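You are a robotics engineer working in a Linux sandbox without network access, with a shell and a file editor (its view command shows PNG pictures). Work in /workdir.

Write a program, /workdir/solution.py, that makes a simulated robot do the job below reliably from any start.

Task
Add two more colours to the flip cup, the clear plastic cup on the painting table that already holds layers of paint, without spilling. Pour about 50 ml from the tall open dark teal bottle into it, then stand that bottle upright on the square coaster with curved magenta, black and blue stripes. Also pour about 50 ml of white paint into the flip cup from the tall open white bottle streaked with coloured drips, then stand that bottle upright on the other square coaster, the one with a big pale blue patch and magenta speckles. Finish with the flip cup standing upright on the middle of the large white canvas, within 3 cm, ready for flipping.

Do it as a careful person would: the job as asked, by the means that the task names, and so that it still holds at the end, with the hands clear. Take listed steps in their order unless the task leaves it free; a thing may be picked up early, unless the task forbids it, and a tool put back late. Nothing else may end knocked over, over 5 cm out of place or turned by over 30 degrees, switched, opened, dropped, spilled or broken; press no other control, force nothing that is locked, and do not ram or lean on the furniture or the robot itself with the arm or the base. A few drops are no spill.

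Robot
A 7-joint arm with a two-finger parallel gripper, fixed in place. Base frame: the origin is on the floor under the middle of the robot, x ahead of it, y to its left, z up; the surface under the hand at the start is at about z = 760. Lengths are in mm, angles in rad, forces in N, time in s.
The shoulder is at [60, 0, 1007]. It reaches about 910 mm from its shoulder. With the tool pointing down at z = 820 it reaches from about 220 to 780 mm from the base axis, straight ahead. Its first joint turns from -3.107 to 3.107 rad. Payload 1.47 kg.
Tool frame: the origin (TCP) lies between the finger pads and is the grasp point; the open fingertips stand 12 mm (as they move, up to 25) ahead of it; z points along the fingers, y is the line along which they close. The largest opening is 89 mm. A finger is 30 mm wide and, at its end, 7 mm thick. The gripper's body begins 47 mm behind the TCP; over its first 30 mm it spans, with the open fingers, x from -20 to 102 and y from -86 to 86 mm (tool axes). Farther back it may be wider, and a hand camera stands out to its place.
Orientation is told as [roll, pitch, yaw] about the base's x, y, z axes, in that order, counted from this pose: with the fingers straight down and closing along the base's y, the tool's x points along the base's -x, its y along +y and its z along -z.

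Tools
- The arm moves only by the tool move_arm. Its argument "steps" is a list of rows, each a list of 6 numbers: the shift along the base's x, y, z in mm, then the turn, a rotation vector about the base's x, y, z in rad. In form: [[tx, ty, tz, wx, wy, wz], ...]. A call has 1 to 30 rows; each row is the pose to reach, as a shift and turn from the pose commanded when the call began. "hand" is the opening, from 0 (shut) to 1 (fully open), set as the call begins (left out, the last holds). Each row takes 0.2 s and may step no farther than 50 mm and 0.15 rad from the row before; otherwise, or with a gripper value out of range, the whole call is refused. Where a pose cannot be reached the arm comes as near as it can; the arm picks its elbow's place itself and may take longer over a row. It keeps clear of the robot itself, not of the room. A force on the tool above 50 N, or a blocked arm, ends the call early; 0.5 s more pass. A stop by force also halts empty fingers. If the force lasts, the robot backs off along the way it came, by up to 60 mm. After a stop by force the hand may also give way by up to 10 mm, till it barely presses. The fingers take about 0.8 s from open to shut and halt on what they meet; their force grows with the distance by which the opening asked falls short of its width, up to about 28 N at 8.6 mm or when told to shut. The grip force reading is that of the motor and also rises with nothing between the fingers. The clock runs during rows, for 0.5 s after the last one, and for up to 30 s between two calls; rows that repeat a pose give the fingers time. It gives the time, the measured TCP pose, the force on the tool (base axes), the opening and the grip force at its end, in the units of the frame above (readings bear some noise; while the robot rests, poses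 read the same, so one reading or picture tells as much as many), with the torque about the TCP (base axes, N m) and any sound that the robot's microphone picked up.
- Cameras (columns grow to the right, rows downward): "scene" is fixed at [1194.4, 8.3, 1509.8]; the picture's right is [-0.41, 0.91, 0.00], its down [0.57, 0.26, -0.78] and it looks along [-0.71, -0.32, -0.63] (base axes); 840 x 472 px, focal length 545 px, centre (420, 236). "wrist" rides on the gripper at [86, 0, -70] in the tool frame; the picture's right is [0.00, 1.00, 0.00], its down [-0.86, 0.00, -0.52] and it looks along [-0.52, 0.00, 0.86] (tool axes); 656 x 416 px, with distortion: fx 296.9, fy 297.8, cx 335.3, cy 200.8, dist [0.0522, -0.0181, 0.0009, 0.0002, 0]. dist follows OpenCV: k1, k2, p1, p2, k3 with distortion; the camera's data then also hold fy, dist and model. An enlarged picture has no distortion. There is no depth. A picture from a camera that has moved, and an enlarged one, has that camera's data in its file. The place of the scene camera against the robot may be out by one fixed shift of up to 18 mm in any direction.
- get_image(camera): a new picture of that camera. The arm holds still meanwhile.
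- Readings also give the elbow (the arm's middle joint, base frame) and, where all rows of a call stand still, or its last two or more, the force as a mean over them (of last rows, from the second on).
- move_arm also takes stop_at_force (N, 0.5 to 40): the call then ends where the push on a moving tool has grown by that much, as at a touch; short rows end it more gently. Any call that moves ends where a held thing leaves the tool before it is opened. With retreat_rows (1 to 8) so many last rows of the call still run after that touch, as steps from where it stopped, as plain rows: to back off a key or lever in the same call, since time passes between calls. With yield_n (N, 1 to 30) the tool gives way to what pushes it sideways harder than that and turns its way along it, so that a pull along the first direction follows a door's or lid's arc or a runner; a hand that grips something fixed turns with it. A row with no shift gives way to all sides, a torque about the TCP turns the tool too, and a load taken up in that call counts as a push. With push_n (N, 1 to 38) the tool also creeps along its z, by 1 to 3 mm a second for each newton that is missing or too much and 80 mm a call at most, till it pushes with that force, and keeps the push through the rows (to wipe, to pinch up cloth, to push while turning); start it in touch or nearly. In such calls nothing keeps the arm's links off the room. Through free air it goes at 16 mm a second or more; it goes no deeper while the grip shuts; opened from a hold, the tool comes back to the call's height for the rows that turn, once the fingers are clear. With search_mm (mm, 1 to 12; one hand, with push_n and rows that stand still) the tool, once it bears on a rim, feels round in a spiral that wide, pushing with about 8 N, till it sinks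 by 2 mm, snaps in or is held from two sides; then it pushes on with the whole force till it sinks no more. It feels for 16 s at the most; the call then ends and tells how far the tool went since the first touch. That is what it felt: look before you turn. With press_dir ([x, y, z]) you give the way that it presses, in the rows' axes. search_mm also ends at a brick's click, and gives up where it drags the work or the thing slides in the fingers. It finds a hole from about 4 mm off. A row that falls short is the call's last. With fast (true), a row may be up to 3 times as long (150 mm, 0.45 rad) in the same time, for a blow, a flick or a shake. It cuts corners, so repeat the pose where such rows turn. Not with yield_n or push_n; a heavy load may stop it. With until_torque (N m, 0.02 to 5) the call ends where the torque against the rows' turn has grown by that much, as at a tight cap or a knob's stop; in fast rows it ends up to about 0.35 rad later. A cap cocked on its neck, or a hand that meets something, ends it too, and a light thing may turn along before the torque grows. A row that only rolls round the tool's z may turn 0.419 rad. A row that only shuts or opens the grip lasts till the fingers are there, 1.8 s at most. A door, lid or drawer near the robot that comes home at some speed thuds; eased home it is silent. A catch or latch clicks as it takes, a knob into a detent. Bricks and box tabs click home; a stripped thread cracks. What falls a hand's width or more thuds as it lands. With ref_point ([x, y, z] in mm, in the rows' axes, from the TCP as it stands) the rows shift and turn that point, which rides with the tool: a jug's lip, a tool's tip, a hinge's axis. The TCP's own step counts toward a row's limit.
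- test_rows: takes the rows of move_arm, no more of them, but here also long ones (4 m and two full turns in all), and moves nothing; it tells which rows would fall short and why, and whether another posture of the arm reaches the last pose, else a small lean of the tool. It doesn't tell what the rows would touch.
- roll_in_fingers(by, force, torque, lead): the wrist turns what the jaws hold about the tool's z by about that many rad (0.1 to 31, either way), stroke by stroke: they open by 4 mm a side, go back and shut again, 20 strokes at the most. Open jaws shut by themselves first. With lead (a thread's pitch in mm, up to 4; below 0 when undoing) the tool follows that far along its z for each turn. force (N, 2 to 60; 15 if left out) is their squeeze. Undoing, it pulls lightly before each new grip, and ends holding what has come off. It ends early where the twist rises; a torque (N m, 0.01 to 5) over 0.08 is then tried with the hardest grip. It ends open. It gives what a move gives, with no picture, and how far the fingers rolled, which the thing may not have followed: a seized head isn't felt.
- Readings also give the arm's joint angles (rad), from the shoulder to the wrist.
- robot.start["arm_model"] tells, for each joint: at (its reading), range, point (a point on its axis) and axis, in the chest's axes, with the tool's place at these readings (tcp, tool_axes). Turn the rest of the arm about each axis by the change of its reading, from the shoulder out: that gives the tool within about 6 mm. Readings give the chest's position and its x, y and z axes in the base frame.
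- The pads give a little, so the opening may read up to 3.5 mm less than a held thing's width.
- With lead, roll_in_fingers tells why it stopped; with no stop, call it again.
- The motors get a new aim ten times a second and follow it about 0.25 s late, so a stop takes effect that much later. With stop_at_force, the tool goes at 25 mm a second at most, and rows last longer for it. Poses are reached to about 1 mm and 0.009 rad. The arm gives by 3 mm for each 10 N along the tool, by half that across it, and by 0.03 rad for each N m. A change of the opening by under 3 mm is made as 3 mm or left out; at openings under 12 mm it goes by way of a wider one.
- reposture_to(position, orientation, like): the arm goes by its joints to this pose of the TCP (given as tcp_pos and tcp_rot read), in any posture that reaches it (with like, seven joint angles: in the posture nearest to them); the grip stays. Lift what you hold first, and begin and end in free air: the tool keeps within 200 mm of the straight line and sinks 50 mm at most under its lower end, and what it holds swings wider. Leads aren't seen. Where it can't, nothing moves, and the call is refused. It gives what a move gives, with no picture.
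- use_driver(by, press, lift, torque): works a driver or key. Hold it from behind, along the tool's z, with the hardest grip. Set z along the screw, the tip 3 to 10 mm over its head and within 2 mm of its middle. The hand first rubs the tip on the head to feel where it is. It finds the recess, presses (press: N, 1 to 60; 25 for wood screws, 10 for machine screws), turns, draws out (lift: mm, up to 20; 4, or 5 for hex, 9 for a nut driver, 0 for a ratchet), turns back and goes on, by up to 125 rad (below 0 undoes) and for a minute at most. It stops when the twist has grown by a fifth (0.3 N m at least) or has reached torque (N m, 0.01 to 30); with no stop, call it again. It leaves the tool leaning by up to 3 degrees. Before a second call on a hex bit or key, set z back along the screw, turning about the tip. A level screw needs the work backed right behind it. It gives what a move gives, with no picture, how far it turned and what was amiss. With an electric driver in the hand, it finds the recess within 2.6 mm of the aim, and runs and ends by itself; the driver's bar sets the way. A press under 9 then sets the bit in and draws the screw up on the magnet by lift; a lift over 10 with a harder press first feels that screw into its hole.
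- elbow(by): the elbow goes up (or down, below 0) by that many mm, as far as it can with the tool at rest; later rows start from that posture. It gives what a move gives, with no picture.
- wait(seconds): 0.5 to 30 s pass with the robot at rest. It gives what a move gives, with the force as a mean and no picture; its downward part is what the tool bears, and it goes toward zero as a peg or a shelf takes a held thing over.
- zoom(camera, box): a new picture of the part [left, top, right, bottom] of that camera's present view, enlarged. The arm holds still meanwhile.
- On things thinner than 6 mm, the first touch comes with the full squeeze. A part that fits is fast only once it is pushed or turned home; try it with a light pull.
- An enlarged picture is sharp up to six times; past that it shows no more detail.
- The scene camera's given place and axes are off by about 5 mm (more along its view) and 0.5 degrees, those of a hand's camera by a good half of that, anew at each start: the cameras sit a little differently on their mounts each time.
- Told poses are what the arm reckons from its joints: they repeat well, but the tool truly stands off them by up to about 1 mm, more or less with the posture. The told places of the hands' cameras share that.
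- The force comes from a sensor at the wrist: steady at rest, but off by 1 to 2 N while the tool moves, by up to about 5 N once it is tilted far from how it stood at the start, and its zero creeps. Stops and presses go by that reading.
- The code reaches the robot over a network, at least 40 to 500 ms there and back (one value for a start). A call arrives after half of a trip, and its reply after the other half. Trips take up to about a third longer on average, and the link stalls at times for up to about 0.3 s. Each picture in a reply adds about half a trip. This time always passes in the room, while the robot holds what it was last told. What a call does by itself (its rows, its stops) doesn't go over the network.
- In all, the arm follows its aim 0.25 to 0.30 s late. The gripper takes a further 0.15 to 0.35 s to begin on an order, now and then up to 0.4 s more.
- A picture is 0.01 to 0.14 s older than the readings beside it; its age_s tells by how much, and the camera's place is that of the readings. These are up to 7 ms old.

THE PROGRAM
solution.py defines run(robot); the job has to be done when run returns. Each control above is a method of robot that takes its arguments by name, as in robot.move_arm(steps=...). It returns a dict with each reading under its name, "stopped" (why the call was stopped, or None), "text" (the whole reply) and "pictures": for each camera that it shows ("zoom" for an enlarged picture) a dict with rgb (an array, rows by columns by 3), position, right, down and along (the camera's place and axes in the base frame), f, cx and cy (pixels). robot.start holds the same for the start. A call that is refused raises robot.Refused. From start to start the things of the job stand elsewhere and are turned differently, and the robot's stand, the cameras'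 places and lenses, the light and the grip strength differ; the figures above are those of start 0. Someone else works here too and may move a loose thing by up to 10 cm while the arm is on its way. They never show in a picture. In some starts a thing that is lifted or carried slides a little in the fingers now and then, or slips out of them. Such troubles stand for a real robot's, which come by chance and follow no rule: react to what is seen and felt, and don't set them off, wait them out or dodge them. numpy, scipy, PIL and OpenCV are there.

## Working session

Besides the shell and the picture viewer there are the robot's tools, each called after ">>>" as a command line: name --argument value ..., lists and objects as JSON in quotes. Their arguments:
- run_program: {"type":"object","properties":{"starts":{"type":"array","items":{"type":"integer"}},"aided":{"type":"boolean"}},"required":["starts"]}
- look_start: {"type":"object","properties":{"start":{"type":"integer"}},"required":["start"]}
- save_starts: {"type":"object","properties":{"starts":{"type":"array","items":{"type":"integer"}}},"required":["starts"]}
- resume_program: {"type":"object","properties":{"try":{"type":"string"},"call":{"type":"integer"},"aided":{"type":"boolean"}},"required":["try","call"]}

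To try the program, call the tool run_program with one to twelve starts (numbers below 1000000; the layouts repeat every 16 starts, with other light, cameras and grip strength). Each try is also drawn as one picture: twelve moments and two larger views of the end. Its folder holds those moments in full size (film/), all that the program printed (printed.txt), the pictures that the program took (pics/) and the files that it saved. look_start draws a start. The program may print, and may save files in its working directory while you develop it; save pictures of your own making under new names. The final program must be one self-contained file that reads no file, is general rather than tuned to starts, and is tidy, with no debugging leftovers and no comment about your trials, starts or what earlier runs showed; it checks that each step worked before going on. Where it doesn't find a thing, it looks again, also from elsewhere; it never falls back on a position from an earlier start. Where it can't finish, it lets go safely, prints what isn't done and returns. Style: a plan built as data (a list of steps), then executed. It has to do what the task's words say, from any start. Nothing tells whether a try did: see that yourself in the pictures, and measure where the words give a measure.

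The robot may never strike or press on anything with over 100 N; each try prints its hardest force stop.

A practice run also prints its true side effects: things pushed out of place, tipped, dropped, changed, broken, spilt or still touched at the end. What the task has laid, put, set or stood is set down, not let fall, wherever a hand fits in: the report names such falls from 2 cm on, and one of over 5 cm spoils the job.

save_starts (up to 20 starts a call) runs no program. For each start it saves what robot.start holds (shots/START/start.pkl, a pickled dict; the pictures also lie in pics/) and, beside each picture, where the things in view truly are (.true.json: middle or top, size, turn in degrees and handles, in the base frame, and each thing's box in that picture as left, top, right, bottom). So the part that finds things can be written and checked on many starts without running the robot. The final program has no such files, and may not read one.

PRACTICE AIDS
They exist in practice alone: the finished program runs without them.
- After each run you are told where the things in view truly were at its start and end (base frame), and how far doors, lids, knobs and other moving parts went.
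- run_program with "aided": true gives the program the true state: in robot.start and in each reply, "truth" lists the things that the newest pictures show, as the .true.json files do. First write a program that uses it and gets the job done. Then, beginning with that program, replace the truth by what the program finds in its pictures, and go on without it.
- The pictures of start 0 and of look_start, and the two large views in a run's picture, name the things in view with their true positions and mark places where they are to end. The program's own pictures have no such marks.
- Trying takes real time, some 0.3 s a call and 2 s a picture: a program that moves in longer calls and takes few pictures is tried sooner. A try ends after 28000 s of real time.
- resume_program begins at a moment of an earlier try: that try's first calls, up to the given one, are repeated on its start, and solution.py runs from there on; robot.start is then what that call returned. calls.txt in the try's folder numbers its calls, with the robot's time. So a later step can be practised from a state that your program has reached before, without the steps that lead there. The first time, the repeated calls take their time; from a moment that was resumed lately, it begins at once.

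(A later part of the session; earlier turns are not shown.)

```bash
cd /workdir; cat src/p1_motion.py
```

```text
# ---------------------------------------------------------------- geometry

def turn(vector):
    return Rotation.from_rotvec(vector).as_matrix()


def turn_vector(matrix):
    return Rotation.from_matrix(matrix).as_rotvec()


def heading(angle):
    return np.stack([np.cos(angle), np.sin(angle), np.zeros_like(angle)], -1)


def bearing(vector):
    return np.arctan2(vector[..., 1], vector[..., 0])


def apart_by(a, b):
    """The level distance between points."""
    return np.hypot(a[..., 0] - b[..., 0], a[..., 1] - b[..., 1])


def pitched(pitch):
    """Tool axes with the fingers along +x, lowered by the pitch, and the camera on top."""
    s, c = np.sin(pitch), np.cos(pitch)
    return np.array([[s, 0, c], [0, -1, 0], [c, 0, -s]])


def pose_axes(pose):
    """A pose is (x, y, z of a vessel's foot, bearing of the fingers, tilt about and across that bearing)."""
    flat = pose.reshape(-1, 6)
    axes = turn(flat[:, 3:4] * UP) @ turn(np.column_stack([flat[:, 4:], np.zeros(len(flat))]))
    return axes.reshape(pose.shape[:-1] + (3, 3))


def upright(foot, facing):
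    """Poses of a vessel that stands on a point, one for each bearing of the fingers."""
    pose = np.zeros(np.shape(facing) + (6,))
    pose[..., :3], pose[..., 3] = foot, facing
    return pose


def raised(pose, by):
    return pose + np.multiply.outer(by, (0, 0, 1, 0, 0, 0))


def place_points(origin, axes, points):
    return origin[..., None, :] + points @ np.swapaxes(axes, -1, -2)


def legs(waypoints, counts):
    """Evenly spaced poses along the legs between waypoints, without the first waypoint."""
    parts = [a[..., None, :] + (b - a)[..., None, :] * (np.arange(1, n + 1) / n)[:, None]
             for a, b, n in zip(waypoints, waypoints[1:], counts)]
    return np.concatenate(parts, -2)


@dataclass
class Grip:
    """The tool's place and axes in the frame of a vessel."""
    name: str
    offset: np.ndarray
    axes: np.ndarray

    @classmethod
    def usual(cls, name):
        vessel = VESSELS[name]
        return cls(name, np.array([-vessel.grip_short, 0.0, vessel.grip_height]), pitched(vessel.grip_pitch))

    def tool(self, pose):
        axes = pose_axes(pose)
        return pose[..., :3] + axes @ self.offset, axes @ self.axes

    def backed_off(self, pose, distance=80.0):
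        """The pose moved backwards along the fingers."""
        out = np.array(pose, float)
        out[..., :3] -= distance * self.tool(pose)[1][..., 2]
        return out


class Arm:
    """Kinematics and body of the arm, for many postures at once."""

    HAND = np.array([(0, y * s, z, r) for s in (-1, 1) for y, z, r in
                     ((44, 2, 11), (46, -20, 12), (58, -42, 12), (72, -64, 14), (20, -70, 30), (14, -110, 37))]
                    + [(x, 44 * s, 6, 9) for s in (-1, 1) for x in (-10, 10)]
                    + [(92, 0, -76, 21), (60, 0, -100, 14), (-42, 0, -96, 25), (0, 0, -150, 48)], float)

    def __init__(self, start):
        model, chest = start["arm_model"], np.array(start["chest position"])
        self.zero, self.limits = np.array(model["at"]), np.array(model["range"])
        self.points, self.tcp = np.array(model["point"]) + chest, np.array(model["tcp"]) + chest
        self.axes = np.array([np.array(a) / np.linalg.norm(a) for a in model["axis"]])
        self.tool_axes = Rotation.from_matrix(np.array(model["tool_axes"]).T).as_matrix()
        self.cross = np.array([np.cross(np.eye(3), a) for a in self.axes])
        self.shoulder = self.points[0]
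        self.post = chest[:2] + (-90.0, 175.0)

    def forward(self, q):
        axes, shift = np.tile(np.eye(3), (len(q), 1, 1)), np.zeros((len(q), 3))
        points, lines = [], []
        for i, (point, k) in enumerate(zip(self.points, self.cross)):
            points.append(axes @ point + shift)
            lines.append(axes @ self.axes[i])
            angle = (q[:, i] - self.zero[i])[:, None, None]
            axes = axes @ (np.eye(3) + np.sin(angle) * k + (1 - np.cos(angle)) * (k @ k))
            shift = points[-1] - axes @ point
        return axes @ self.tcp + shift, axes @ self.tool_axes, np.stack(points, 1), np.stack(lines, 1)

    def follow(self, q, position, axes, rounds=3):
        """The least change of the joints that reaches the tool poses, as the arm itself finds it."""
        for _ in range(rounds):
            tcp, now, points, lines = self.forward(q)
            error = np.concatenate([(position - tcp) / 1000, turn_vector(axes @ np.swapaxes(now, 1, 2))], 1)
            jacobian = np.concatenate([np.cross(lines, (tcp[:, None] - points) / 1000), lines], 2)
            step = (jacobian @ np.linalg.solve(np.swapaxes(jacobian, 1, 2) @ jacobian + 2e-5 * np.eye(6),
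                                               error[..., None]))[..., 0]
            step /= np.maximum(1, np.abs(step).max(1, keepdims=True) / 0.5)
            q = np.clip(q + step, *self.limits.T)
        return q, np.abs(error).max(1) < 3e-3

    def links(self, q):
        """Balls that cover the upper arm, the forearm and the wrist: their centres and radii."""
        _, axes, p, a = self.forward(q)
        upper, fore = p[:, 2] - p[:, 1], a[:, 4]
        balls = [(p[:, 1] + 0.3 * upper + 60 * a[:, 1], 55), (p[:, 1] + 0.55 * upper + 15 * a[:, 1], 55),
                 (p[:, 1] + 0.8 * upper, 55), (p[:, 2], 55), (p[:, 3], 55), (p[:, 3] - 80 * a[:, 3], 52),
                 (p[:, 4] - 280 * fore - 40 * a[:, 3], 55), (p[:, 4] - 225 * fore, 50), (p[:, 4] - 165 * fore, 48),
                 (p[:, 4] - 110 * fore - 35 * a[:, 5], 42), (p[:, 4] - 55 * fore - 60 * a[:, 5], 40),
                 (p[:, 4] - 60 * a[:, 5], 45), (p[:, 4] + 15 * a[:, 5], 48),
                 (p[:, 6] - 85 * axes[..., 2], 46), (p[:, 6] - 42 * axes[..., 2], 46)]
        return np.stack([b[0] for b in balls], 1), np.array([b[1] for b in balls], float)

    def stand_gap(self, points):
        """Distance from the robot's own column and post."""
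        column = np.linalg.norm(points - self.shoulder, axis=-1) - 135
        below = np.linalg.norm(points[..., :2] - self.shoulder[:2], axis=-1) - 70
        column = np.where(points[..., 2] < self.shoulder[2], np.minimum(column, below), column)
        return np.minimum(column, self.post_gap(points))

    def post_gap(self, points):
        return np.linalg.norm(points[..., :2] - self.post, axis=-1) - 35


# ---------------------------------------------------------------- what is in the way

class Clutter:
    """Distances from everything that stands on the table, given as a map of heights."""

    CELL, LAYERS = 10.0, 42

    def __init__(self, corner, heights):
        self.corner, self.heights = np.append(corner, TABLE), heights
        levels = np.arange(self.LAYERS) * self.CELL
        taken = (heights[..., None] > 12) & (levels <= heights[..., None])
        self.distance = ndimage.distance_transform_edt(~taken, sampling=self.CELL).astype(np.float32)

    def gap(self, points):
        cells = (points.reshape(-1, 3) - self.corner) / self.CELL
        return ndimage.map_coordinates(self.distance, cells.T, order=1, mode="nearest").reshape(points.shape[:-1])


@dataclass
class Layout:
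    """Where the things of the job are: a vessel's foot, or the middle of a stand's top."""
    clutter: Clutter
    places: dict = field(default_factory=dict)

    def moved(self, name, place):
        return replace(self, places={**self.places, name: np.array(place[:3])})

    def gap(self, points, without=None):
        gap = self.clutter.gap(points)
        for name, vessel in VESSELS.items():
            if name != without:
                offset = points - self.places[name]
                out = np.hypot(offset[..., 0], offset[..., 1]) - vessel.radius(offset[..., 2])
                above = offset[..., 2] - vessel.height
                gap = np.minimum(gap, np.where(above > 0, np.hypot(np.maximum(out, 0), above), out))
        return gap


def vessel_balls(vessel):
    heights = np.arange(35, vessel.height - 10, 32)
    angles = np.arange(6) * np.pi / 3
    body = [(0, 0, h, vessel.radius(h) + 2) for h in heights]
    edges = [((r - 7) * np.cos(a), (r - 7) * np.sin(a), h, 9)
             for h, r in ((9, vessel.radius(0)), (vessel.height - 9, vessel.mouth)) for a in angles]
    return np.array(body + edges)


# ---------------------------------------------------------------- planning

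@dataclass
class Options:
    """Candidate motions: the posture at their end, their cost and what was chosen on the way."""
    q: np.ndarray
    pose: np.ndarray
    cost: np.ndarray
    chosen: dict = field(default_factory=dict)

    def __len__(self):
        return len(self.cost)

    def __getitem__(self, index):
        return Options(self.q[index], self.pose[index], self.cost[index], {k: v[index] for k, v in self.chosen.items()})

    def best(self, count):
        """The cheapest ones, with few from each bearing of the hand so that they stay varied."""
        order = np.argsort(self.cost)
        order = order[np.isfinite(self.cost[order])]
        seen, keep = {}, []
        for i in order:
            key = (round(self.pose[i, 3] / 0.2), round(self.q[i, 6] / 1.0))
            seen[key] = seen.get(key, 0) + 1
            if seen[key] <= 4:
                keep.append(i)
        return self[np.array(keep[:count], int)]


def crowding(gap, wanted, least):
    return np.where(gap < least, np.inf, np.maximum(0, 1 - gap / wanted) ** 2)


class Planner:
    """Tries many random motions against the arm's model and the layout, and keeps the roomiest."""

    LIFTS = (45.0, 150.0, 275.0)
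    LAST_TILT = 1.80

    def __init__(self, arm):
        self.arm, self.rng, self.effort = arm, np.random.default_rng(0), 1500

    def hand_cost(self, poses, grip, layout, loaded):
        hand = place_points(*grip.tool(poses), Arm.HAND[:, :3])
        room = np.minimum(layout.gap(hand, grip.name), hand[..., 2] - TABLE) - Arm.HAND[:, 3]
        room = np.minimum(room, self.arm.stand_gap(hand) - Arm.HAND[:, 3] - 15).min(-1)
        if loaded:
            balls = vessel_balls(VESSELS[grip.name])
            body = place_points(poses[..., :3], pose_axes(poses), balls[:, :3])
            gap = np.minimum(layout.gap(body, grip.name), self.arm.stand_gap(body) - 15) - balls[:, 3]
            room = np.minimum(room, gap.min(-1))
        return crowding(room, 45, -2)

    def arm_cost(self, q, layout):
        centres, radii = self.arm.links(q)
        room = np.minimum(layout.gap(centres), centres[..., 2] - TABLE)
        room = np.minimum(room, self.arm.post_gap(centres))
        room[:, 8:] = np.minimum(room[:, 8:], self.arm.stand_gap(centres[:, 8:]))
        travel = np.minimum(q - self.arm.limits[:, 0], self.arm.limits[:, 1] - q).min(1)
        folded = np.minimum(2.75 - q[:, 3], 2.95 - q[:, 5])
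        return (2 * crowding((room - radii).min(1), 70, 6) + crowding(travel, 0.5, 0.12)
                + crowding(folded, 0.35, 0) + crowding(q[:, 3], 0.9, 0.55))

    def track(self, options, poses, grip, layout, loaded):
        """The options carried on through their rows of poses."""
        q, cost = options.q.copy(), options.cost.copy()
        for k in range(poses.shape[1]):
            live = np.flatnonzero(np.isfinite(cost))
            cost[live] += self.hand_cost(poses[live, k], grip, layout, loaded)
        for k in range(poses.shape[1]):
            live = np.flatnonzero(np.isfinite(cost))
            if not len(live):
                break
            new, reached = self.arm.follow(q[live], *grip.tool(poses[live, k]))
            jump = np.abs(new - q[live]).max(1)
            cost[live] += np.where(reached & (jump < 0.45), 4 * jump ** 2 + self.arm_cost(new, layout), np.inf)
            q[live] = new
        return Options(q, poses[:, -1], cost, dict(options.chosen))

    def spread(self, options, count):
        return options[self.rng.integers(len(options), size=count)]

    def pick(self, name, layout):
        """Postures over a vessel from which the open hand can be brought down and slid around it."""
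        grip, count = Grip.usual(name), self.effort
        pose = upright(layout.places[name], self.rng.uniform(-np.pi, np.pi, count))
        before = grip.backed_off(pose)
        above = raised(before, SAFE_HEIGHT - grip.tool(before)[0][:, 2])
        position, axes = grip.tool(above)
        q = self.rng.uniform((-0.6, -0.3, -0.8, 0.9, -1.6, 0.0, -2.6), (0.6, 0.8, 0.8, 2.0, 1.6, 2.4, 2.6), (count, 7))
        q[:, 0] += bearing(position - self.arm.shoulder)
        q, reached = self.arm.follow(q, position, axes, 25)
        sound = reached & (np.abs(q[:, 2]) < 1.3) & (np.abs(q[:, 4]) < 2.2) & (q[:, 1] > -0.6)
        route = [above, before, pose]
        options = Options(q, above, np.where(sound, 0.0, np.inf), {"posture": q, "pick": np.stack(route, 1)})
        return self.track(options, legs(route, (5, 4)), grip, layout, False)

    def carry(self, options, key, goal, lift, grip, layout):
        """Routes up to the lift, by a random point between, and down to the goal."""
        count, start = len(options), options.pose
        top, over = start.copy(), goal.copy()
        top[:, 2] = np.maximum(start[:, 2], TABLE + lift)
        over[:, 2] = np.maximum(goal[:, 2], TABLE + lift)
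        via = top + (over - top) * self.rng.uniform(0.25, 0.75, (count, 1))
        via[:, :2] += self.rng.normal(0, 1, (count, 2)) * self.rng.choice((10, 50, 110), (count, 1))
        via[:, 2] = np.maximum(top[:, 2], over[:, 2]) if key == "to stand" else via[:, 2]
        via[:, 3] = top[:, 3] + (over[:, 3] - top[:, 3]) * self.rng.uniform(0.1, 0.9, count)
        route = [start, top, via, over, goal]
        options = self.track(options, legs(route, (4, 13, 13, 4)), grip, layout, True)
        options.cost += np.linalg.norm(np.diff(np.stack(route)[..., :3], axis=0), axis=2).sum(0) / 250
        options.chosen[key] = np.stack(route, 1)
        return options

    def lifts(self, count):
        return self.rng.choice(self.LIFTS, count, p=(0.4, 0.35, 0.25))

    def pour(self, options, grip, layout):
        """Ways to bring the held bottle beside the cup and tip it all the way over."""
        count, vessel, cup = self.effort, VESSELS[grip.name], layout.places[CUP]
        outward = bearing(cup - self.arm.shoulder)
        style = np.column_stack([outward + self.rng.uniform(-2.6, 2.6, count),
                                 self.rng.choice((-1, 1), count) * self.rng.uniform(0.8, 1.7, count),
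                                 self.lifts(count), self.rng.choice((45.0, 110.0), count)])
        tilts = np.linspace(0, self.LAST_TILT, 13)
        poses = pouring_poses(vessel, cup, style[:, None], tilts)
        q = np.tile((outward, 0.3, 0, 1.4, 0, 0.6, 0), (count, 1))
        turned = (style[:, 0] - outward)[:, None] * (0, 0, 0, 0, -0.3, 0, 0.8)
        q, reached = self.arm.follow(q + turned, *grip.tool(poses[:, 0]), 20)
        trial = self.track(Options(q, poses[:, 0], np.where(reached, 0.0, np.inf)), poses, grip, layout, True)
        good = np.argsort(trial.cost)[:min(150, np.isfinite(trial.cost).sum())]
        if not len(good):
            return options[good]
        options, good = self.spread(options, count), self.rng.choice(good, count)
        style, poses = style[good], poses[good]
        laps = 2 * np.pi * np.round((options.q[:, 6] * 0 + options.pose[:, 3] - outward) / (2 * np.pi) + self.rng.normal(0, 0.1, count))
        style[:, 0] += laps
        poses[..., 3] += laps[:, None]
        options.chosen["pour"] = style
        options = self.carry(options, "to cup", poses[:, 0], np.maximum(self.lifts(count), 0), grip, layout)
        options.cost = self.track(options, poses[:, 1:], grip, layout, True).cost
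        options.cost += (style[:, 3] - 45) / 40 + 30 * np.cos(style[:, 1]) ** 2
        return options

    def stand(self, options, spot, grip, layout):
        """Ways to carry the held vessel to a spot, set it down and draw the hand back and up."""
        options = self.spread(options, self.effort)
        count = len(options)
        outward = bearing(spot - self.arm.shoulder)
        facing = outward + self.rng.normal(0, 1, count) * self.rng.choice((0.4, 1.5), count)
        facing = options.pose[:, 3] + (facing - options.pose[:, 3] + np.pi) % (2 * np.pi) - np.pi
        down = upright(spot, facing)
        goal = raised(down, 25)
        options = self.carry(options, "to stand", goal, self.lifts(count), grip, layout)
        after = grip.backed_off(down)
        above = raised(after, SAFE_HEIGHT - grip.tool(after)[0][:, 2])
        above[:, :3] -= 30 * heading(facing)
        options.chosen["leave"] = np.stack([down, after, above], 1)
        return self.track(options, legs([goal, down, after, above], (1, 3, 5)), grip, layout.moved(grip.name, spot), False)


def pouring_poses(vessel, cup, style, tilt):
    """The bottle's pose at a tilt: its lip over the cup, its body clear of the rim and the table.

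    The style is the bearing of the fingers, the way of the pour from that bearing,
    and how high the bottle's foot is kept at first and later on.
    """
    facing, way, first, later, tilt = np.broadcast_arrays(*np.moveaxis(style, -1, 0), tilt)
    early = np.clip(1 - tilt / 0.8, 0, 1)
    short = 14 + np.where(first > VESSELS[CUP].height + 20, 0, 130) * early
    heights = np.linspace(vessel.height - 110, vessel.height, 23)
    radii = vessel.radius(heights) + 12 * (np.abs(heights - vessel.grip_height) < 25)
    s, c = np.sin(tilt)[..., None], np.cos(tilt)[..., None]
    ahead = (heights - vessel.height) * s + (radii - vessel.mouth) * c - short[..., None]
    rise = (heights - vessel.height) * c - (radii - vessel.mouth) * s
    outside = np.maximum(0, -ahead - VESSELS[CUP].mouth)
    over_rim = (np.sqrt(np.maximum(0, 18 ** 2 - outside ** 2)) - 3 * np.maximum(0, outside - 18) - rise).max(-1)
    over_table = (later + (first - later) * early + vessel.height * np.cos(tilt)
                  + (vessel.radius(0) - vessel.mouth) * np.sin(tilt))
    pose = upright(cup - short[..., None] * heading(facing + way), facing)
    pose[..., 2] = np.maximum(cup[2] + VESSELS[CUP].height + over_rim, TABLE + over_table)
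    pose[..., 4], pose[..., 5] = -tilt * np.sin(way), tilt * np.cos(way)
    lip = vessel.mouth * heading(way) + vessel.height * UP
    pose[..., :3] -= (pose_axes(pose) @ lip[..., None])[..., 0]
    return pose
```

```bash
cd /workdir; cat src/p2_camera.py src/p2_relief.py src/p3_drive.py
```

```text
# ---------------------------------------------------------------- cameras

@dataclass
class View:
    """A picture with its camera: axes holds the picture's right, down and along as columns."""
    image: np.ndarray
    position: np.ndarray
    axes: np.ndarray
    focal: np.ndarray
    centre: np.ndarray
    dist: np.ndarray

    @classmethod
    def of(cls, picture):
        axes = Rotation.from_matrix(np.column_stack([picture[k] for k in ("right", "down", "along")])).as_matrix()
        return cls(np.asarray(picture["rgb"], np.float32), np.array(picture["position"], float), axes,
                   np.array([picture["f"], picture.get("fy", picture["f"])]),
                   np.array([picture["cx"], picture["cy"]]) - 0.5, np.array(picture.get("dist", np.zeros(5))))

    def corrected(self, error):
        """The view with its mount's error, a shift and a turn in the camera's own axes, taken out."""
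        return replace(self, position=self.position + self.axes @ error[:3], axes=self.axes @ turn(error[3:] / 500))

    def within(self, origin, axes):
        """The view told in another frame."""
        return replace(self, position=(self.position - origin) @ axes, axes=axes.T @ self.axes)

    def shrunk(self, by):
        image = cv2.resize(self.image, None, fx=1 / by, fy=1 / by, interpolation=cv2.INTER_AREA)
        return replace(self, image=image, focal=self.focal / by, centre=(self.centre + 0.5) / by - 0.5)

    def project(self, points):
        local = (points - self.position) @ self.axes
        depth = np.maximum(local[..., 2], 1e-3)
        x, y = np.clip(local[..., 0] / depth, -1.6, 1.6), np.clip(local[..., 1] / depth, -1.6, 1.6)
        k1, k2, p1, p2, k3 = self.dist
        r2 = x * x + y * y
        k = 1 + r2 * (k1 + r2 * (k2 + r2 * k3))
        return np.stack([x * k + 2 * p1 * x * y + p2 * (r2 + 2 * x * x),
                         y * k + 2 * p2 * x * y + p1 * (r2 + 2 * y * y)], -1) * self.focal + self.centre

    def sample(self, image, points):
        """What an image in this view's pixels shows at the points; zero outside it."""
        pixels = self.project(points).astype(np.float32)
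        rows = pixels.reshape(-1, pixels.shape[-2], 2)
        values = np.concatenate([cv2.remap(image, rows[i:i + 30000], None, cv2.INTER_LINEAR)
                                 for i in range(0, len(rows), 30000)])
        return values.reshape(points.shape[:-1] + image.shape[2:])

    def hit(self, local_rays, height):
        rays = local_rays @ self.axes.T
        return self.position + rays * (height - self.position[2]) / rays[..., 2:]


@dataclass
class Sheet:
    """A level grid of points, on which pictures are laid out as if seen from straight above."""
    corner: np.ndarray
    shape: tuple
    cell: float

    @classmethod
    def around(cls, middle, half, cell):
        count = 2 * int(half / cell) + 1
        return cls(np.array(middle[:2]) - cell * (count // 2), (count, count), cell)

    def at(self, cells, height):
        xy = self.corner + self.cell * np.asarray(cells)
        return np.concatenate([xy, np.full(xy.shape[:-1] + (1,), height)], -1)

    def points(self, height):
        return self.at(np.moveaxis(np.indices(self.shape), 0, -1), height)

    def read(self, image, points):
        """The values of a map on this sheet under the points."""
        cells = np.round((points[..., :2] - self.corner) / self.cell).astype(int)
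        return image[tuple(np.moveaxis(np.clip(cells, 0, np.array(self.shape) - 1), -1, 0))]


def blur(image, sigma):
    return cv2.GaussianBlur(image, (0, 0), sigma)


def grow(mask, cells):
    """The mask widened by so many cells, or narrowed if they are negative."""
    disc = cv2.getStructuringElement(cv2.MORPH_ELLIPSE, (2 * abs(cells) + 1,) * 2)
    return (cv2.dilate if cells > 0 else cv2.erode)(mask.astype(np.uint8), disc) > 0


def texture(view, open_to, sheet, height):
    """The fine pattern that a view shows on a plane, free of its lighting, and where it shows it."""
    points = sheet.points(height)
    seen = view.sample(open_to, points) > 0.99
    grey = view.sample(np.log(blur(view.image.mean(2), 0.7) + 12), points) * seen
    weight = seen.astype(np.float32)
    fine, coarse = (blur(grey, mm / sheet.cell) / (blur(weight, mm / sheet.cell) + 1e-4) for mm in (2.0, 8.0))
    return (fine - coarse) * seen, seen


def table_matches(views, masks, sheet):
    """Spots on the table that two views both show, as a ray in each of the two cameras."""
    layers = [texture(view, mask, sheet, TABLE) for view, mask in zip(views, masks)]
    images = [np.clip(128 + 500 * pattern, 0, 255).astype(np.uint8) for pattern, _ in layers]
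    inner = [grow(seen, -7) for _, seen in layers]
    matches = []
    for a, b in itertools.combinations(range(len(views)), 2):
        shared = inner[a] & inner[b]
        if shared.sum() * sheet.cell ** 2 < 200 ** 2:
            continue
        first = cv2.goodFeaturesToTrack(images[a], 150, 0.02, 9, mask=shared.astype(np.uint8))
        if first is None:
            continue
        second = cv2.calcOpticalFlowPyrLK(images[a], images[b], first, None, winSize=(15, 15), maxLevel=2)[0]
        patches = [np.array([cv2.getRectSubPix(images[k], (13, 13), p[0].tolist()).ravel() for p in spots], float)
                   for k, spots in ((a, first), (b, np.clip(second, 0, min(sheet.shape) - 1)))]
        x, y = (p - p.mean(1, keepdims=True) for p in patches)
        alike = (x * y).sum(1) > 0.88 * np.sqrt((x * x).sum(1) * (y * y).sum(1)) + 300
        rays = [(sheet.at(spots[alike, 0, ::-1], TABLE) - views[k].position) @ views[k].axes
                for k, spots in ((a, first), (b, second))]
        if alike.sum() >= 8:
            matches.append((a, b, *rays))
    return matches


def mount_errors(views, masks, sheet):
    """The errors of the two cameras' mounts that make all views agree on the table; the scene view is the last."""
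    matches = table_matches(views, masks, sheet)

    def misfit(errors):
        fixed = [view.corrected(errors[:6]) for view in views[:-1]] + [views[-1].corrected(errors[6:])]
        gaps = [(fixed[a].hit(one, TABLE) - fixed[b].hit(other, TABLE))[:, :2].ravel() for a, b, one, other in matches]
        return np.concatenate(gaps + [errors * np.repeat((0.5, 0.05), 6)])

    errors = np.zeros(12)
    for scale in (4.0, 1.0, 0.4):
        errors = optimize.least_squares(misfit, errors, loss="cauchy", f_scale=scale, max_nfev=15).x
    return errors[:6], errors[6:]

# ---------------------------------------------------------------- heights from pairs of pictures

def stereo(a, b, open_to):
    """The points that two views side by side both show, as the pixels of a view straight down; NaN where unsure."""
    focal, shape = 280.0, (470, 740)
    base = np.linalg.norm(b.position - a.position)
    across = (b.position - a.position) / base
    down = np.cross(across, UP) / np.linalg.norm(across[:2])
    axes = np.column_stack([across, down, np.cross(across, down)])
    along = a.axes[:, 2] @ axes
    centre = np.array(shape[::-1]) / 2 - 1.3 * focal * along[:2] / along[2]
    rows, columns = np.indices(shape)
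    rays = np.dstack([(columns - centre[0]) / focal, (rows - centre[1]) / focal, np.ones(shape)]) @ axes.T
    images = [np.clip(70 * np.log(view.sample(view.image, view.position + rays) + 10) - 160, 0, 255).astype(np.uint8)
              for view in (a, b)]
    seen = [view.sample(open_to, view.position + rays) > 0.99 for view in (a, b)]
    matcher = cv2.StereoSGBM_create(4, 64, 5, P1=600, P2=3000, disp12MaxDiff=1, uniquenessRatio=10,
                                    speckleWindowSize=60, speckleRange=1, mode=cv2.STEREO_SGBM_MODE_HH4)
    shift = matcher.compute(*images) / 16
    sound = (shift >= 4) & seen[0] & seen[1][rows, np.maximum(columns - shift.round().astype(int), 0)]
    points = a.position + rays * np.where(sound, focal * base / np.maximum(shift, 1), np.nan)[..., None]
    return View(points.astype(np.float32), a.position, axes, np.full(2, focal), centre, np.zeros(5))


def relief(clouds, sheet):
    """Two maps of heights: of the surfaces that the views agree on (below zero where there is none),
    and of the space that none of them shows to be free."""
    levels = np.arange(0, SAFE_HEIGHT - TABLE, sheet.cell)
    voxels = (sheet.points(TABLE)[:, :, None] + levels[:, None] * UP).astype(np.float32)
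    free, taken = np.zeros((2,) + voxels.shape[:3], np.int16)
    for cloud in clouds:
        heights = cloud.image[..., 2] - TABLE
        room = 1000 - ndimage.maximum_filter(np.nan_to_num(heights, nan=1000), 3)
        free += 1000 - cloud.sample(room, voxels.reshape(len(voxels), -1, 3)).reshape(free.shape) < levels - 8
        cells = np.round((cloud.image[heights > -15] - np.append(sheet.corner, TABLE)) / sheet.cell).astype(int)
        cells[:, 2] = np.maximum(cells[:, 2], 0)
        cells = cells[((cells >= 0) & (cells < free.shape)).all(1)]
        taken += np.bincount(np.ravel_multi_index(cells.T, free.shape), minlength=free.size).reshape(free.shape) >= 5
    solid = (taken >= np.where(levels > sheet.cell, 2, 1)) & (taken > free)
    clear = (free > 0) & (free >= taken)
    return np.where(solid, levels, -1).max(2), np.where(clear.any(2), levels[clear.argmax(2)] - 15, levels[-1])


def mosaic(sights, clouds, sheet, height):
    """A plane seen from above, put together from the views that show it unhidden, with little of their glare."""
    points = sheet.points(height)
    layers = []
    for sight, cloud in zip(sights, clouds):
        hiding = grow(cloud.image[..., 2] > height + 30, 3).astype(np.float32)
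        shown = sight.shows(points) & (cloud.sample(hiding, points) == 0)
        layers.append(np.where(shown[..., None], sight.view.sample(sight.view.image, points), 999).astype(np.int16))
    layers = np.sort(layers, 0)
    rank = np.maximum(0, ((layers < 999).sum(0) - 1) // 3)
    return (np.take_along_axis(layers, rank[None], 0)[0] % 999).astype(np.float32)

# ---------------------------------------------------------------- moving the robot

class Driver:
    """Sends motions to the robot and keeps its newest readings."""

    def __init__(self, robot):
        self.robot, self.reading = robot, robot.start
        self.aim = self.tool()

    def tool(self):
        return np.array(self.reading["tcp_pos"]), Rotation.from_euler("xyz", self.reading["tcp_rot"]).as_matrix() @ TOOL_DOWN

    @property
    def q(self):
        return np.array(self.reading["joint angles"])

    @property
    def width(self):
        return self.reading["gripper_width"]

    def send(self, positions, axes, **options):
        """One call through the given tool poses; tells why it stopped, if it did."""
        rows = np.column_stack([positions - self.aim[0], turn_vector(axes @ self.aim[1].T)])
        self.reading = self.robot.move_arm(steps=rows.tolist(), **options)
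        astray = np.linalg.norm(self.tool()[0] - positions[-1]) > 6
        stopped = self.reading["stopped"] or ("fell short" if astray else None)
        self.aim = self.tool() if stopped else (positions[-1], axes[-1])
        return stopped

    def glide(self, positions, axes, step=28.0, swing=0.08, **options):
        """Moves smoothly from the present aim through a chain of tool poses."""
        positions = np.vstack([self.aim[0], positions])
        turns = Rotation.from_matrix(np.concatenate([self.aim[1][None], axes]))
        spans = np.maximum(np.linalg.norm(np.diff(positions, axis=0), axis=1) / step,
                           (turns[1:] * turns[:-1].inv()).magnitude() / swing)
        marks = np.append(0, np.cumsum(spans + 1e-6))
        calls = int(marks[-1] / 26) + 1
        for part in range(calls):
            rows = int(marks[-1] / calls) + 4
            pace = np.minimum(1, np.minimum(np.arange(1, rows + 1), np.arange(rows, 0, -1)) / 3)
            at = np.minimum(marks[-1], (part + np.cumsum(pace) / pace.sum()) * marks[-1] / calls)
            path = np.column_stack([np.interp(at, marks, column) for column in positions.T])
            stopped = self.send(path, Slerp(marks, turns)(at).as_matrix(), **options)
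            if stopped:
                return stopped
        return None

    def hand(self, opening, rows=7):
        return self.send(np.tile(self.aim[0], (rows, 1)), np.tile(self.aim[1], (rows, 1, 1)), hand=opening)

    def reposture(self, position, axes, like):
        angles = Rotation.from_matrix(axes @ TOOL_DOWN).as_euler("xyz")
        self.reading = self.robot.reposture_to(position=position.tolist(), orientation=angles.tolist(), like=like.tolist())
        self.aim = self.tool() if self.reading["stopped"] else (position, axes)

    def weigh(self, seconds):
        """The mean downward force on the tool."""
        self.reading = self.robot.wait(seconds=seconds)
        return -self.reading["mean force"][2]
```

```bash
cd /workdir; cat src/p2_vision.py
```

```text
# ---------------------------------------------------------------- outlines in pictures

CIRCLE = heading(np.linspace(0, 2 * np.pi, 60, endpoint=False))
SQUARE = np.concatenate([np.array([(0.5, t, 0) for t in np.linspace(-0.47, 0.47, 15)]) @ turn(k * np.pi / 2 * UP).T
                         for k in range(4)])


class Sight:
    """A view, the part of it that nothing known hides, and its edges, blurred and sharp."""

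    def __init__(self, view, open_to=None):
        self.view = view
        self.open_to = np.ones(view.image.shape[:2], np.float32) if open_to is None else open_to
        self.edges = [self.edge_field(sigma) for sigma in (2.0, 1.0)]

    def edge_field(self, sigma):
        """For each pixel the direction of the edge through it as a doubled angle, long where the edge is clear."""
        image = blur(np.log(self.view.image + 20), sigma)
        gx, gy = (cv2.Sobel(image, cv2.CV_32F, *order, scale=sigma / 8) for order in ((1, 0), (0, 1)))
        xx, yy, xy = ((a * b).mean(2) for a, b in ((gx, gx), (gy, gy), (gx, gy)))
        strength = np.sqrt(xx + yy) + 1e-6
        scale = self.open_to / (strength * (strength + 0.02))
        return np.dstack([(yy - xx) * scale, -2 * xy * scale])

    def shows(self, points):
        return self.view.sample(self.open_to, points) > 0.99

    def along_edges(self, outlines, sharp):
        """For each point of closed lines, how well the line runs along an edge there."""
        pixels = self.view.project(outlines)
        tangent = (np.roll(pixels, -1, -2) - np.roll(pixels, 1, -2)) @ (1, 1j)
        doubled = (tangent / (np.abs(tangent) + 1e-9)) ** 2
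        found = self.view.sample(self.edges[sharp], outlines)
        return found[..., 0] * doubled.real + found[..., 1] * doubled.imag

    def paint_edge(self, centres, radii):
        """For each point of level circles, how much darker it is just inside than anywhere just outside."""
        pixel = max(0.5, np.linalg.norm(centres[0] - self.view.position) / self.view.focal[0])
        red = np.log(self.view.image[..., 0] + 15)
        inside, *outside = (self.view.sample(red, centres[:, None] + (radii + k * pixel)[:, None, None] * CIRCLE)
                            for k in (-1, 1, 2.4, 3.8))
        return np.clip(np.min(outside, 0) - inside, 0, 0.8)


def pooled(sights, outlines, measure):
    """The mean of a measure over those points of each outline that are in view; lower where few are."""
    total, seen = np.zeros((2, len(outlines)))
    for sight in sights:
        near = sight.shows(outlines[:, ::10]).any(1)
        if near.any():
            shown = sight.shows(outlines[near])
            total[near] += (measure(sight, near) * shown).mean(1)
            seen[near] += shown.mean(1)
    return total / np.maximum(seen, 0.35 + 0.1 * len(sights))


def outline_score(sights, outlines, sharp):
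    return pooled(sights, outlines, lambda sight, near: sight.along_edges(outlines[near], sharp))


def lattice(*axes):
    """All combinations of steps, each axis given as (reach, step)."""
    steps = [np.arange(-reach, reach + step / 2, step) for reach, step in axes]
    return np.stack(np.meshgrid(*steps, indexing="ij"), -1).reshape(-1, len(axes))


def around(point, reach, step):
    return point + lattice((reach, step), (reach, step), (0, 1))


def peaks(places, scores, apart, count):
    """The best places that lie apart from each other."""
    scores, found = scores.copy(), []
    while len(found) < count and np.isfinite(scores).any():
        found.append(places[scores.argmax()])
        scores[apart_by(places, found[-1]) < apart] = -np.inf
    return found


# ---------------------------------------------------------------- the vessels

def rim_of(name):
    height, radius = VESSELS[name].rim
    return radius * CIRCLE + height * UP


def paint_level(sights, foot):
    """How clearly the edge of the paint shows in a cup that stands about there, and how high it is."""
    centre = foot + 75 * UP
    for reach, step, span, rung in ((3, 1, 32, 1.6), (1, 0.25, 2.4, 0.4), (0.2, 0.1, 0.6, 0.1)):
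        centres = centre + lattice((reach, step), (reach, step), (span, rung))
        radii = VESSELS[CUP].radius(centres[:, 2] - foot[2])
        scores = pooled(sights, centres[:, None] + radii[:, None, None] * CIRCLE,
                        lambda sight, near: sight.paint_edge(centres[near], radii[near]))
        centre = centres[scores.argmax()]
    return scores.max(), centre[2] - foot[2]


def like_flip_cup(sights, foot):
    """From 0 to 1, how far a cup there lets the light table show through its wall and holds paint."""
    wall = foot + (VESSELS[CUP].radius(108) * CIRCLE + 108 * UP)[None]
    light = [sight.view.sample(sight.view.image, wall)[sight.shows(wall), 1] / np.percentile(sight.view.image[::8, ::8], 80)
             for sight in sights]
    clear = np.clip((np.percentile(np.concatenate(light + [[0]]), 60) - 0.35) / 0.2, 0, 1)
    return clear * min(1, 0.3 + 3 * paint_level(sights, foot)[0])


def find_vessel(name, sights, feet):
    """Where among the given places a vessel stands, by its rim and, for the cup, its paint; with a score."""
    found = [(0.0, None)]
    for foot in peaks(feet, outline_score(sights, feet[:, None] + rim_of(name), False), 12, 6):
        for reach, step in ((4, 1), (0.75, 0.25)):
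            near = around(foot, reach, step)
            scores = outline_score(sights, near[:, None] + rim_of(name), True)
            foot = near[scores.argmax()]
        found.append((scores.max() * (like_flip_cup(sights, foot) if name == CUP else 1), foot))
    return max(found, key=lambda pair: pair[0])


def without_vessel(open_to, view, name, pose):
    """The open part of a view less what a vessel at a pose hides."""
    vessel, hidden = VESSELS[name], np.zeros(open_to.shape, np.uint8)
    rings = np.array([(radius + 3) * CIRCLE + height * UP for height, radius in vessel.outline])
    pixels = view.project(place_points(pose[:3], pose_axes(pose), rings)).astype(np.int32)
    for pair in zip(pixels, pixels[1:]):
        cv2.fillConvexPoly(hidden, cv2.convexHull(np.concatenate(pair)), 1)
    return open_to * (hidden == 0)


class Hold:
    """How the top of a vessel looks as it is gripped, for telling later how it has slid and swung in the fingers.

    Its views are told in the tool's frame.
    """

    def __init__(self, grip, view):
        vessel = VESSELS[grip.name]
        height, radius = vessel.rim
        bands = [(radius + out) * CIRCLE + height * UP for out in np.arange(-2, 1.6, 0.7)]
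        if grip.name != CUP:
            near_side = heading(np.pi + np.linspace(-1.2, 1.2, 24))
            bands += [vessel.radius(h) * near_side + h * UP for h in np.arange(height - 45, height, 2.5)]
        points = (np.concatenate(bands) - grip.offset) @ grip.axes
        pattern = self.edges_at(view, points[None])[0]
        clearest = np.argsort(-np.linalg.norm(pattern, axis=1))[:360:2]
        self.grip, self.points, self.pattern, self.shift = grip, points[clearest], pattern[clearest], np.zeros(2)

    @staticmethod
    def edges_at(view, points):
        sight = Sight(view.shrunk(4))
        return sight.view.sample(sight.edges[True], points)

    def measure(self, view):
        """The grip as it now is; a change counts only if it fits clearly better than none."""
        changes = lattice((15, 0.6), (0.32, 0.008)) - (12, 0)
        tries = self.shift + changes
        swings, slides = turn(tries[:, 1:] * (0, 1, 0)), tries[:, :1] * self.grip.axes[2]
        found = self.edges_at(view, place_points(slides, swings, self.points))
        scores = (found * self.pattern).sum((1, 2)) / (self.pattern ** 2).sum()
        best = (scores - np.abs(changes) @ (0.008, 0.4)).argmax()
        self.shift, axes = tries[best], self.grip.axes @ swings[best].T
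        return Grip(self.grip.name, self.grip.offset - axes @ slides[best], axes)


# ---------------------------------------------------------------- the coasters and the canvas

def on_squares(poses, points):
    """Points of a level thing at each of its poses, given as (x, y, z, turn)."""
    return place_points(poses[:, :3], turn(poses[:, 3:] * UP), points)


def shades(image):
    """Brightness and two colour differences, on a scale that the strength of the light only shifts."""
    red, green, blue = np.moveaxis(np.log(image + 15), -1, 0)
    return np.stack([0.3 * green, red - green, blue - green], -1)


class Coaster:
    """A coaster's pose and its painted pattern, by which it is known again."""

    SPOTS = lattice((45, 7.5), (45, 7.5), (0, 1))

    def __init__(self, pose, image, sheet):
        self.pose = pose
        self.pattern = sheet.read(shades(blur(image, 2.5 / sheet.cell)), on_squares(pose[None], self.SPOTS))[0]

    def likeness(self, layers, sheet, poses):
        """How well the pattern fits at each pose in the best of the layers, less where little of it shows."""
        points, scores = on_squares(poses, self.SPOTS), []
        for image, shown in layers:
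            weights = sheet.read(shown, points)[..., None]
            count = weights.sum(1, keepdims=True) + 1e-3
            x, y = ((v - (v * weights).sum(1, keepdims=True) / count) * weights
                    for v in (sheet.read(image, points), self.pattern))
            alike = (x * y).sum((1, 2)) / np.sqrt((x * x).sum((1, 2)) * (y * y).sum((1, 2)) + 1e-3)
            scores.append(alike * np.minimum(1, 2 * count.ravel() / len(self.SPOTS)) ** 0.5)
        return np.max(scores, 0)

    def follow(self, sights):
        """Takes a new pose if the sights show the coaster clearly somewhere else."""
        sheet = Sheet.around(self.pose, 220, 2.0)
        points = sheet.points(COASTER_TOP)
        layers = [(shades(blur(sight.view.sample(sight.view.image, points), 1.2)), grow(sight.shows(points), -2))
                  for sight in sights]

        def best(pose, shift, spin):
            for shift, spin in ((shift, spin), ((4, 1), (0.12, 0.03))):
                poses = pose + lattice(shift, shift, (0, 1), spin)
                scores = np.concatenate([self.likeness(layers, sheet, part) for part in np.array_split(poses, 20)])
                pose = poses[scores.argmax()]
            return scores.max(), pose

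        here, _ = best(self.pose, (2, 2), (0, 1))
        there, pose = best(self.pose, (120, 5), (0.6, 0.15))
        if there > max(0.6, here + 0.12):
            self.pose = pose
        return here, there, pose


def find_coasters(sights, image, sheet, bare):
    """The flat squares painted in magenta and pale blue; the speckled one is blue in the middle, the other not."""
    _, red, blue = np.moveaxis(shades(blur(image * (image[bare].mean() / np.median(image[bare], 0)), 0.8)), -1, 0)
    magenta = np.clip(np.minimum(red, blue) / 0.12, 0, 1) * bare
    pale_blue = np.clip((np.minimum(0, blue) - red) / 0.10, 0, 1) * bare
    both = np.sqrt(blur(magenta, 25 / sheet.cell) * blur(pale_blue, 25 / sheet.cell))
    painted, bluer = blur(np.maximum(magenta, pale_blue), 6 / sheet.cell), blur(pale_blue - magenta, 14 / sheet.cell)
    found = []
    for place in peaks(sheet.points(COASTER_TOP)[::3, ::3].reshape(-1, 3), both[::3, ::3].ravel(), 80, 6):
        pose = np.append(place, 0)
        for sharp, shift, spin in ((False, (28, 4), (0.8, 0.1)), (True, (3, 0.75), (0.075, 0.025))):
            near = pose + lattice(shift, shift, (0, 1), spin)
            inside = sheet.read(painted, on_squares(near, 0.8 * COASTER_SIDE * SQUARE)).mean(-1)
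            scores = outline_score(sights, on_squares(near, COASTER_SIDE * SQUARE), sharp) * inside
            pose = near[scores.argmax()]
        found.append((scores.max() * np.sqrt(sheet.read(both, pose)), pose))
    coasters = {}
    for score, pose in sorted(found, key=lambda pair: -pair[0]):
        name = SPECKLED if sheet.read(bluer, pose) > 0 else STRIPED
        if score > 0.06 and name not in coasters and all(apart_by(pose, c.pose) > 90 for c in coasters.values()):
            coasters[name] = Coaster(pose, image, sheet)
    return coasters


def white_face(image, cell, raised_there):
    """The brightest large plain patch of a picture from above, with its duller parts where they are known raised."""
    whiteness = image.min(2)
    plain = ndimage.minimum_filter(ndimage.median_filter(whiteness, 3), int(100 / cell))
    white = whiteness > np.where(raised_there, 0.62, 0.86) * plain.max()
    labels, _ = ndimage.label(grow(grow(ndimage.binary_fill_holes(white), -int(30 / cell)), int(30 / cell)))
    return labels == labels.flat[plain.argmax()]


def find_canvas(sights, clouds, surfaces, sheet):
    """The corners of the top of the large, raised, white rectangle, or None."""
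    patch = white_face(mosaic(sights, clouds, sheet, TABLE + 100), sheet.cell, False)
    points = np.concatenate([cloud.image[::4, ::4].reshape(-1, 3) for cloud in clouds])
    points = points[(points[:, 2] > TABLE + 10) & (points[:, 2] < TABLE + 150)]
    points = points[sheet.read(patch, points)]
    if len(points) < 200:
        return None
    top = np.median(points[:, 2])
    fine = Sheet.around(sheet.points(top)[patch].mean(0), 440, 4.0)
    level = grow(grow(np.abs(surfaces + TABLE - top) < 14, 4), -4)
    face = white_face(mosaic(sights, clouds, fine, top), fine.cell, sheet.read(level, fine.points(top)))
    hull = cv2.convexHull(np.argwhere(face).astype(np.float32))
    box = cv2.minAreaRect(hull)
    if cv2.contourArea(hull) < 0.92 * np.prod(box[1]) or not 200 < min(box[1]) * fine.cell < 700:
        return None
    return fine.at(cv2.boxPoints(box), top)


class Survey:
    """What pairs of views from above show of the table."""

    def __init__(self, views, open_to):
        self.sights = [Sight(view, open_to) for view in views[::2]]
        self.clouds = [stereo(a, b, open_to) for a, b in zip(views[::2], views[1::2])]
        self.middle = np.mean([view.position for view in views], 0)
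        self.sheet = Sheet.around(self.middle, 850, Clutter.CELL)
        self.surfaces, self.unseen = relief(self.clouds, self.sheet)

    def vessel(self, name, others):
        """Where a vessel stands on the table, away from the other ones, or None."""
        if name == CUP:
            likely = (self.surfaces >= 40) & (self.surfaces <= 130)
            likely = grow(likely & ~grow(grow(likely, -6), 7), 1)
        else:
            likely = grow((self.surfaces >= 170) & (self.surfaces <= 260), 1)
            likely = grow(grow(likely, -3), 1)
        for place in others:
            likely &= apart_by(self.sheet.points(TABLE), place) > 60
        if not likely.any():
            return None
        feet = around(self.sheet.points(TABLE)[likely][:, None], 3.3, 3.3).reshape(-1, 3)
        score, foot = find_vessel(name, self.sights, feet)
        return foot if score > 0.36 else None

    def coasters(self):
        fine = Sheet.around(self.middle, 700, 2.0)
        image = mosaic(self.sights, self.clouds, fine, COASTER_TOP)
        flat = grow(grow(self.surfaces >= 0, 5), -5) & (np.maximum(self.surfaces, self.unseen) < 30)
        bare = self.sheet.read(flat, fine.points(TABLE)) & (image.min(2) > 0)
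        return find_coasters(self.sights, image, fine, bare) if bare.any() else {}

    def canvas(self):
        """The middle of the canvas, or None. Its plain face is filled in on the map of surfaces."""
        corners = find_canvas(self.sights, self.clouds, self.surfaces, self.sheet)
        if corners is None:
            return None
        cells = np.round((corners[:, 1::-1] - self.sheet.corner[::-1]) / self.sheet.cell).astype(np.int32)
        face = cv2.fillConvexPoly(np.zeros(self.sheet.shape, np.uint8), cells, 1) > 0
        self.surfaces[face] = corners[0, 2] - TABLE
        self.unseen[grow(face, -2)] = 0
        return corners.mean(0)

    def clutter(self, places, arm):
        """All that stands or may stand on the table, but for the job's vessels and the robot."""
        heights, points = np.maximum(self.surfaces, self.unseen), self.sheet.points(TABLE)
        for name, place in places.items():
            distance, floor = apart_by(points, place), max(0, place[2] - COASTER_TOP)
            reach = {TEAL: 54, WHITE: 54, CUP: 62}.get(name, 50)
            tall = (distance < 68) & (heights > 180) & (name in (TEAL, WHITE))
            heights = np.where((distance < reach) | tall, floor, heights)
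        heights[apart_by(points, arm.shoulder) < 165] = 0
        return Clutter(self.sheet.corner, heights)
```

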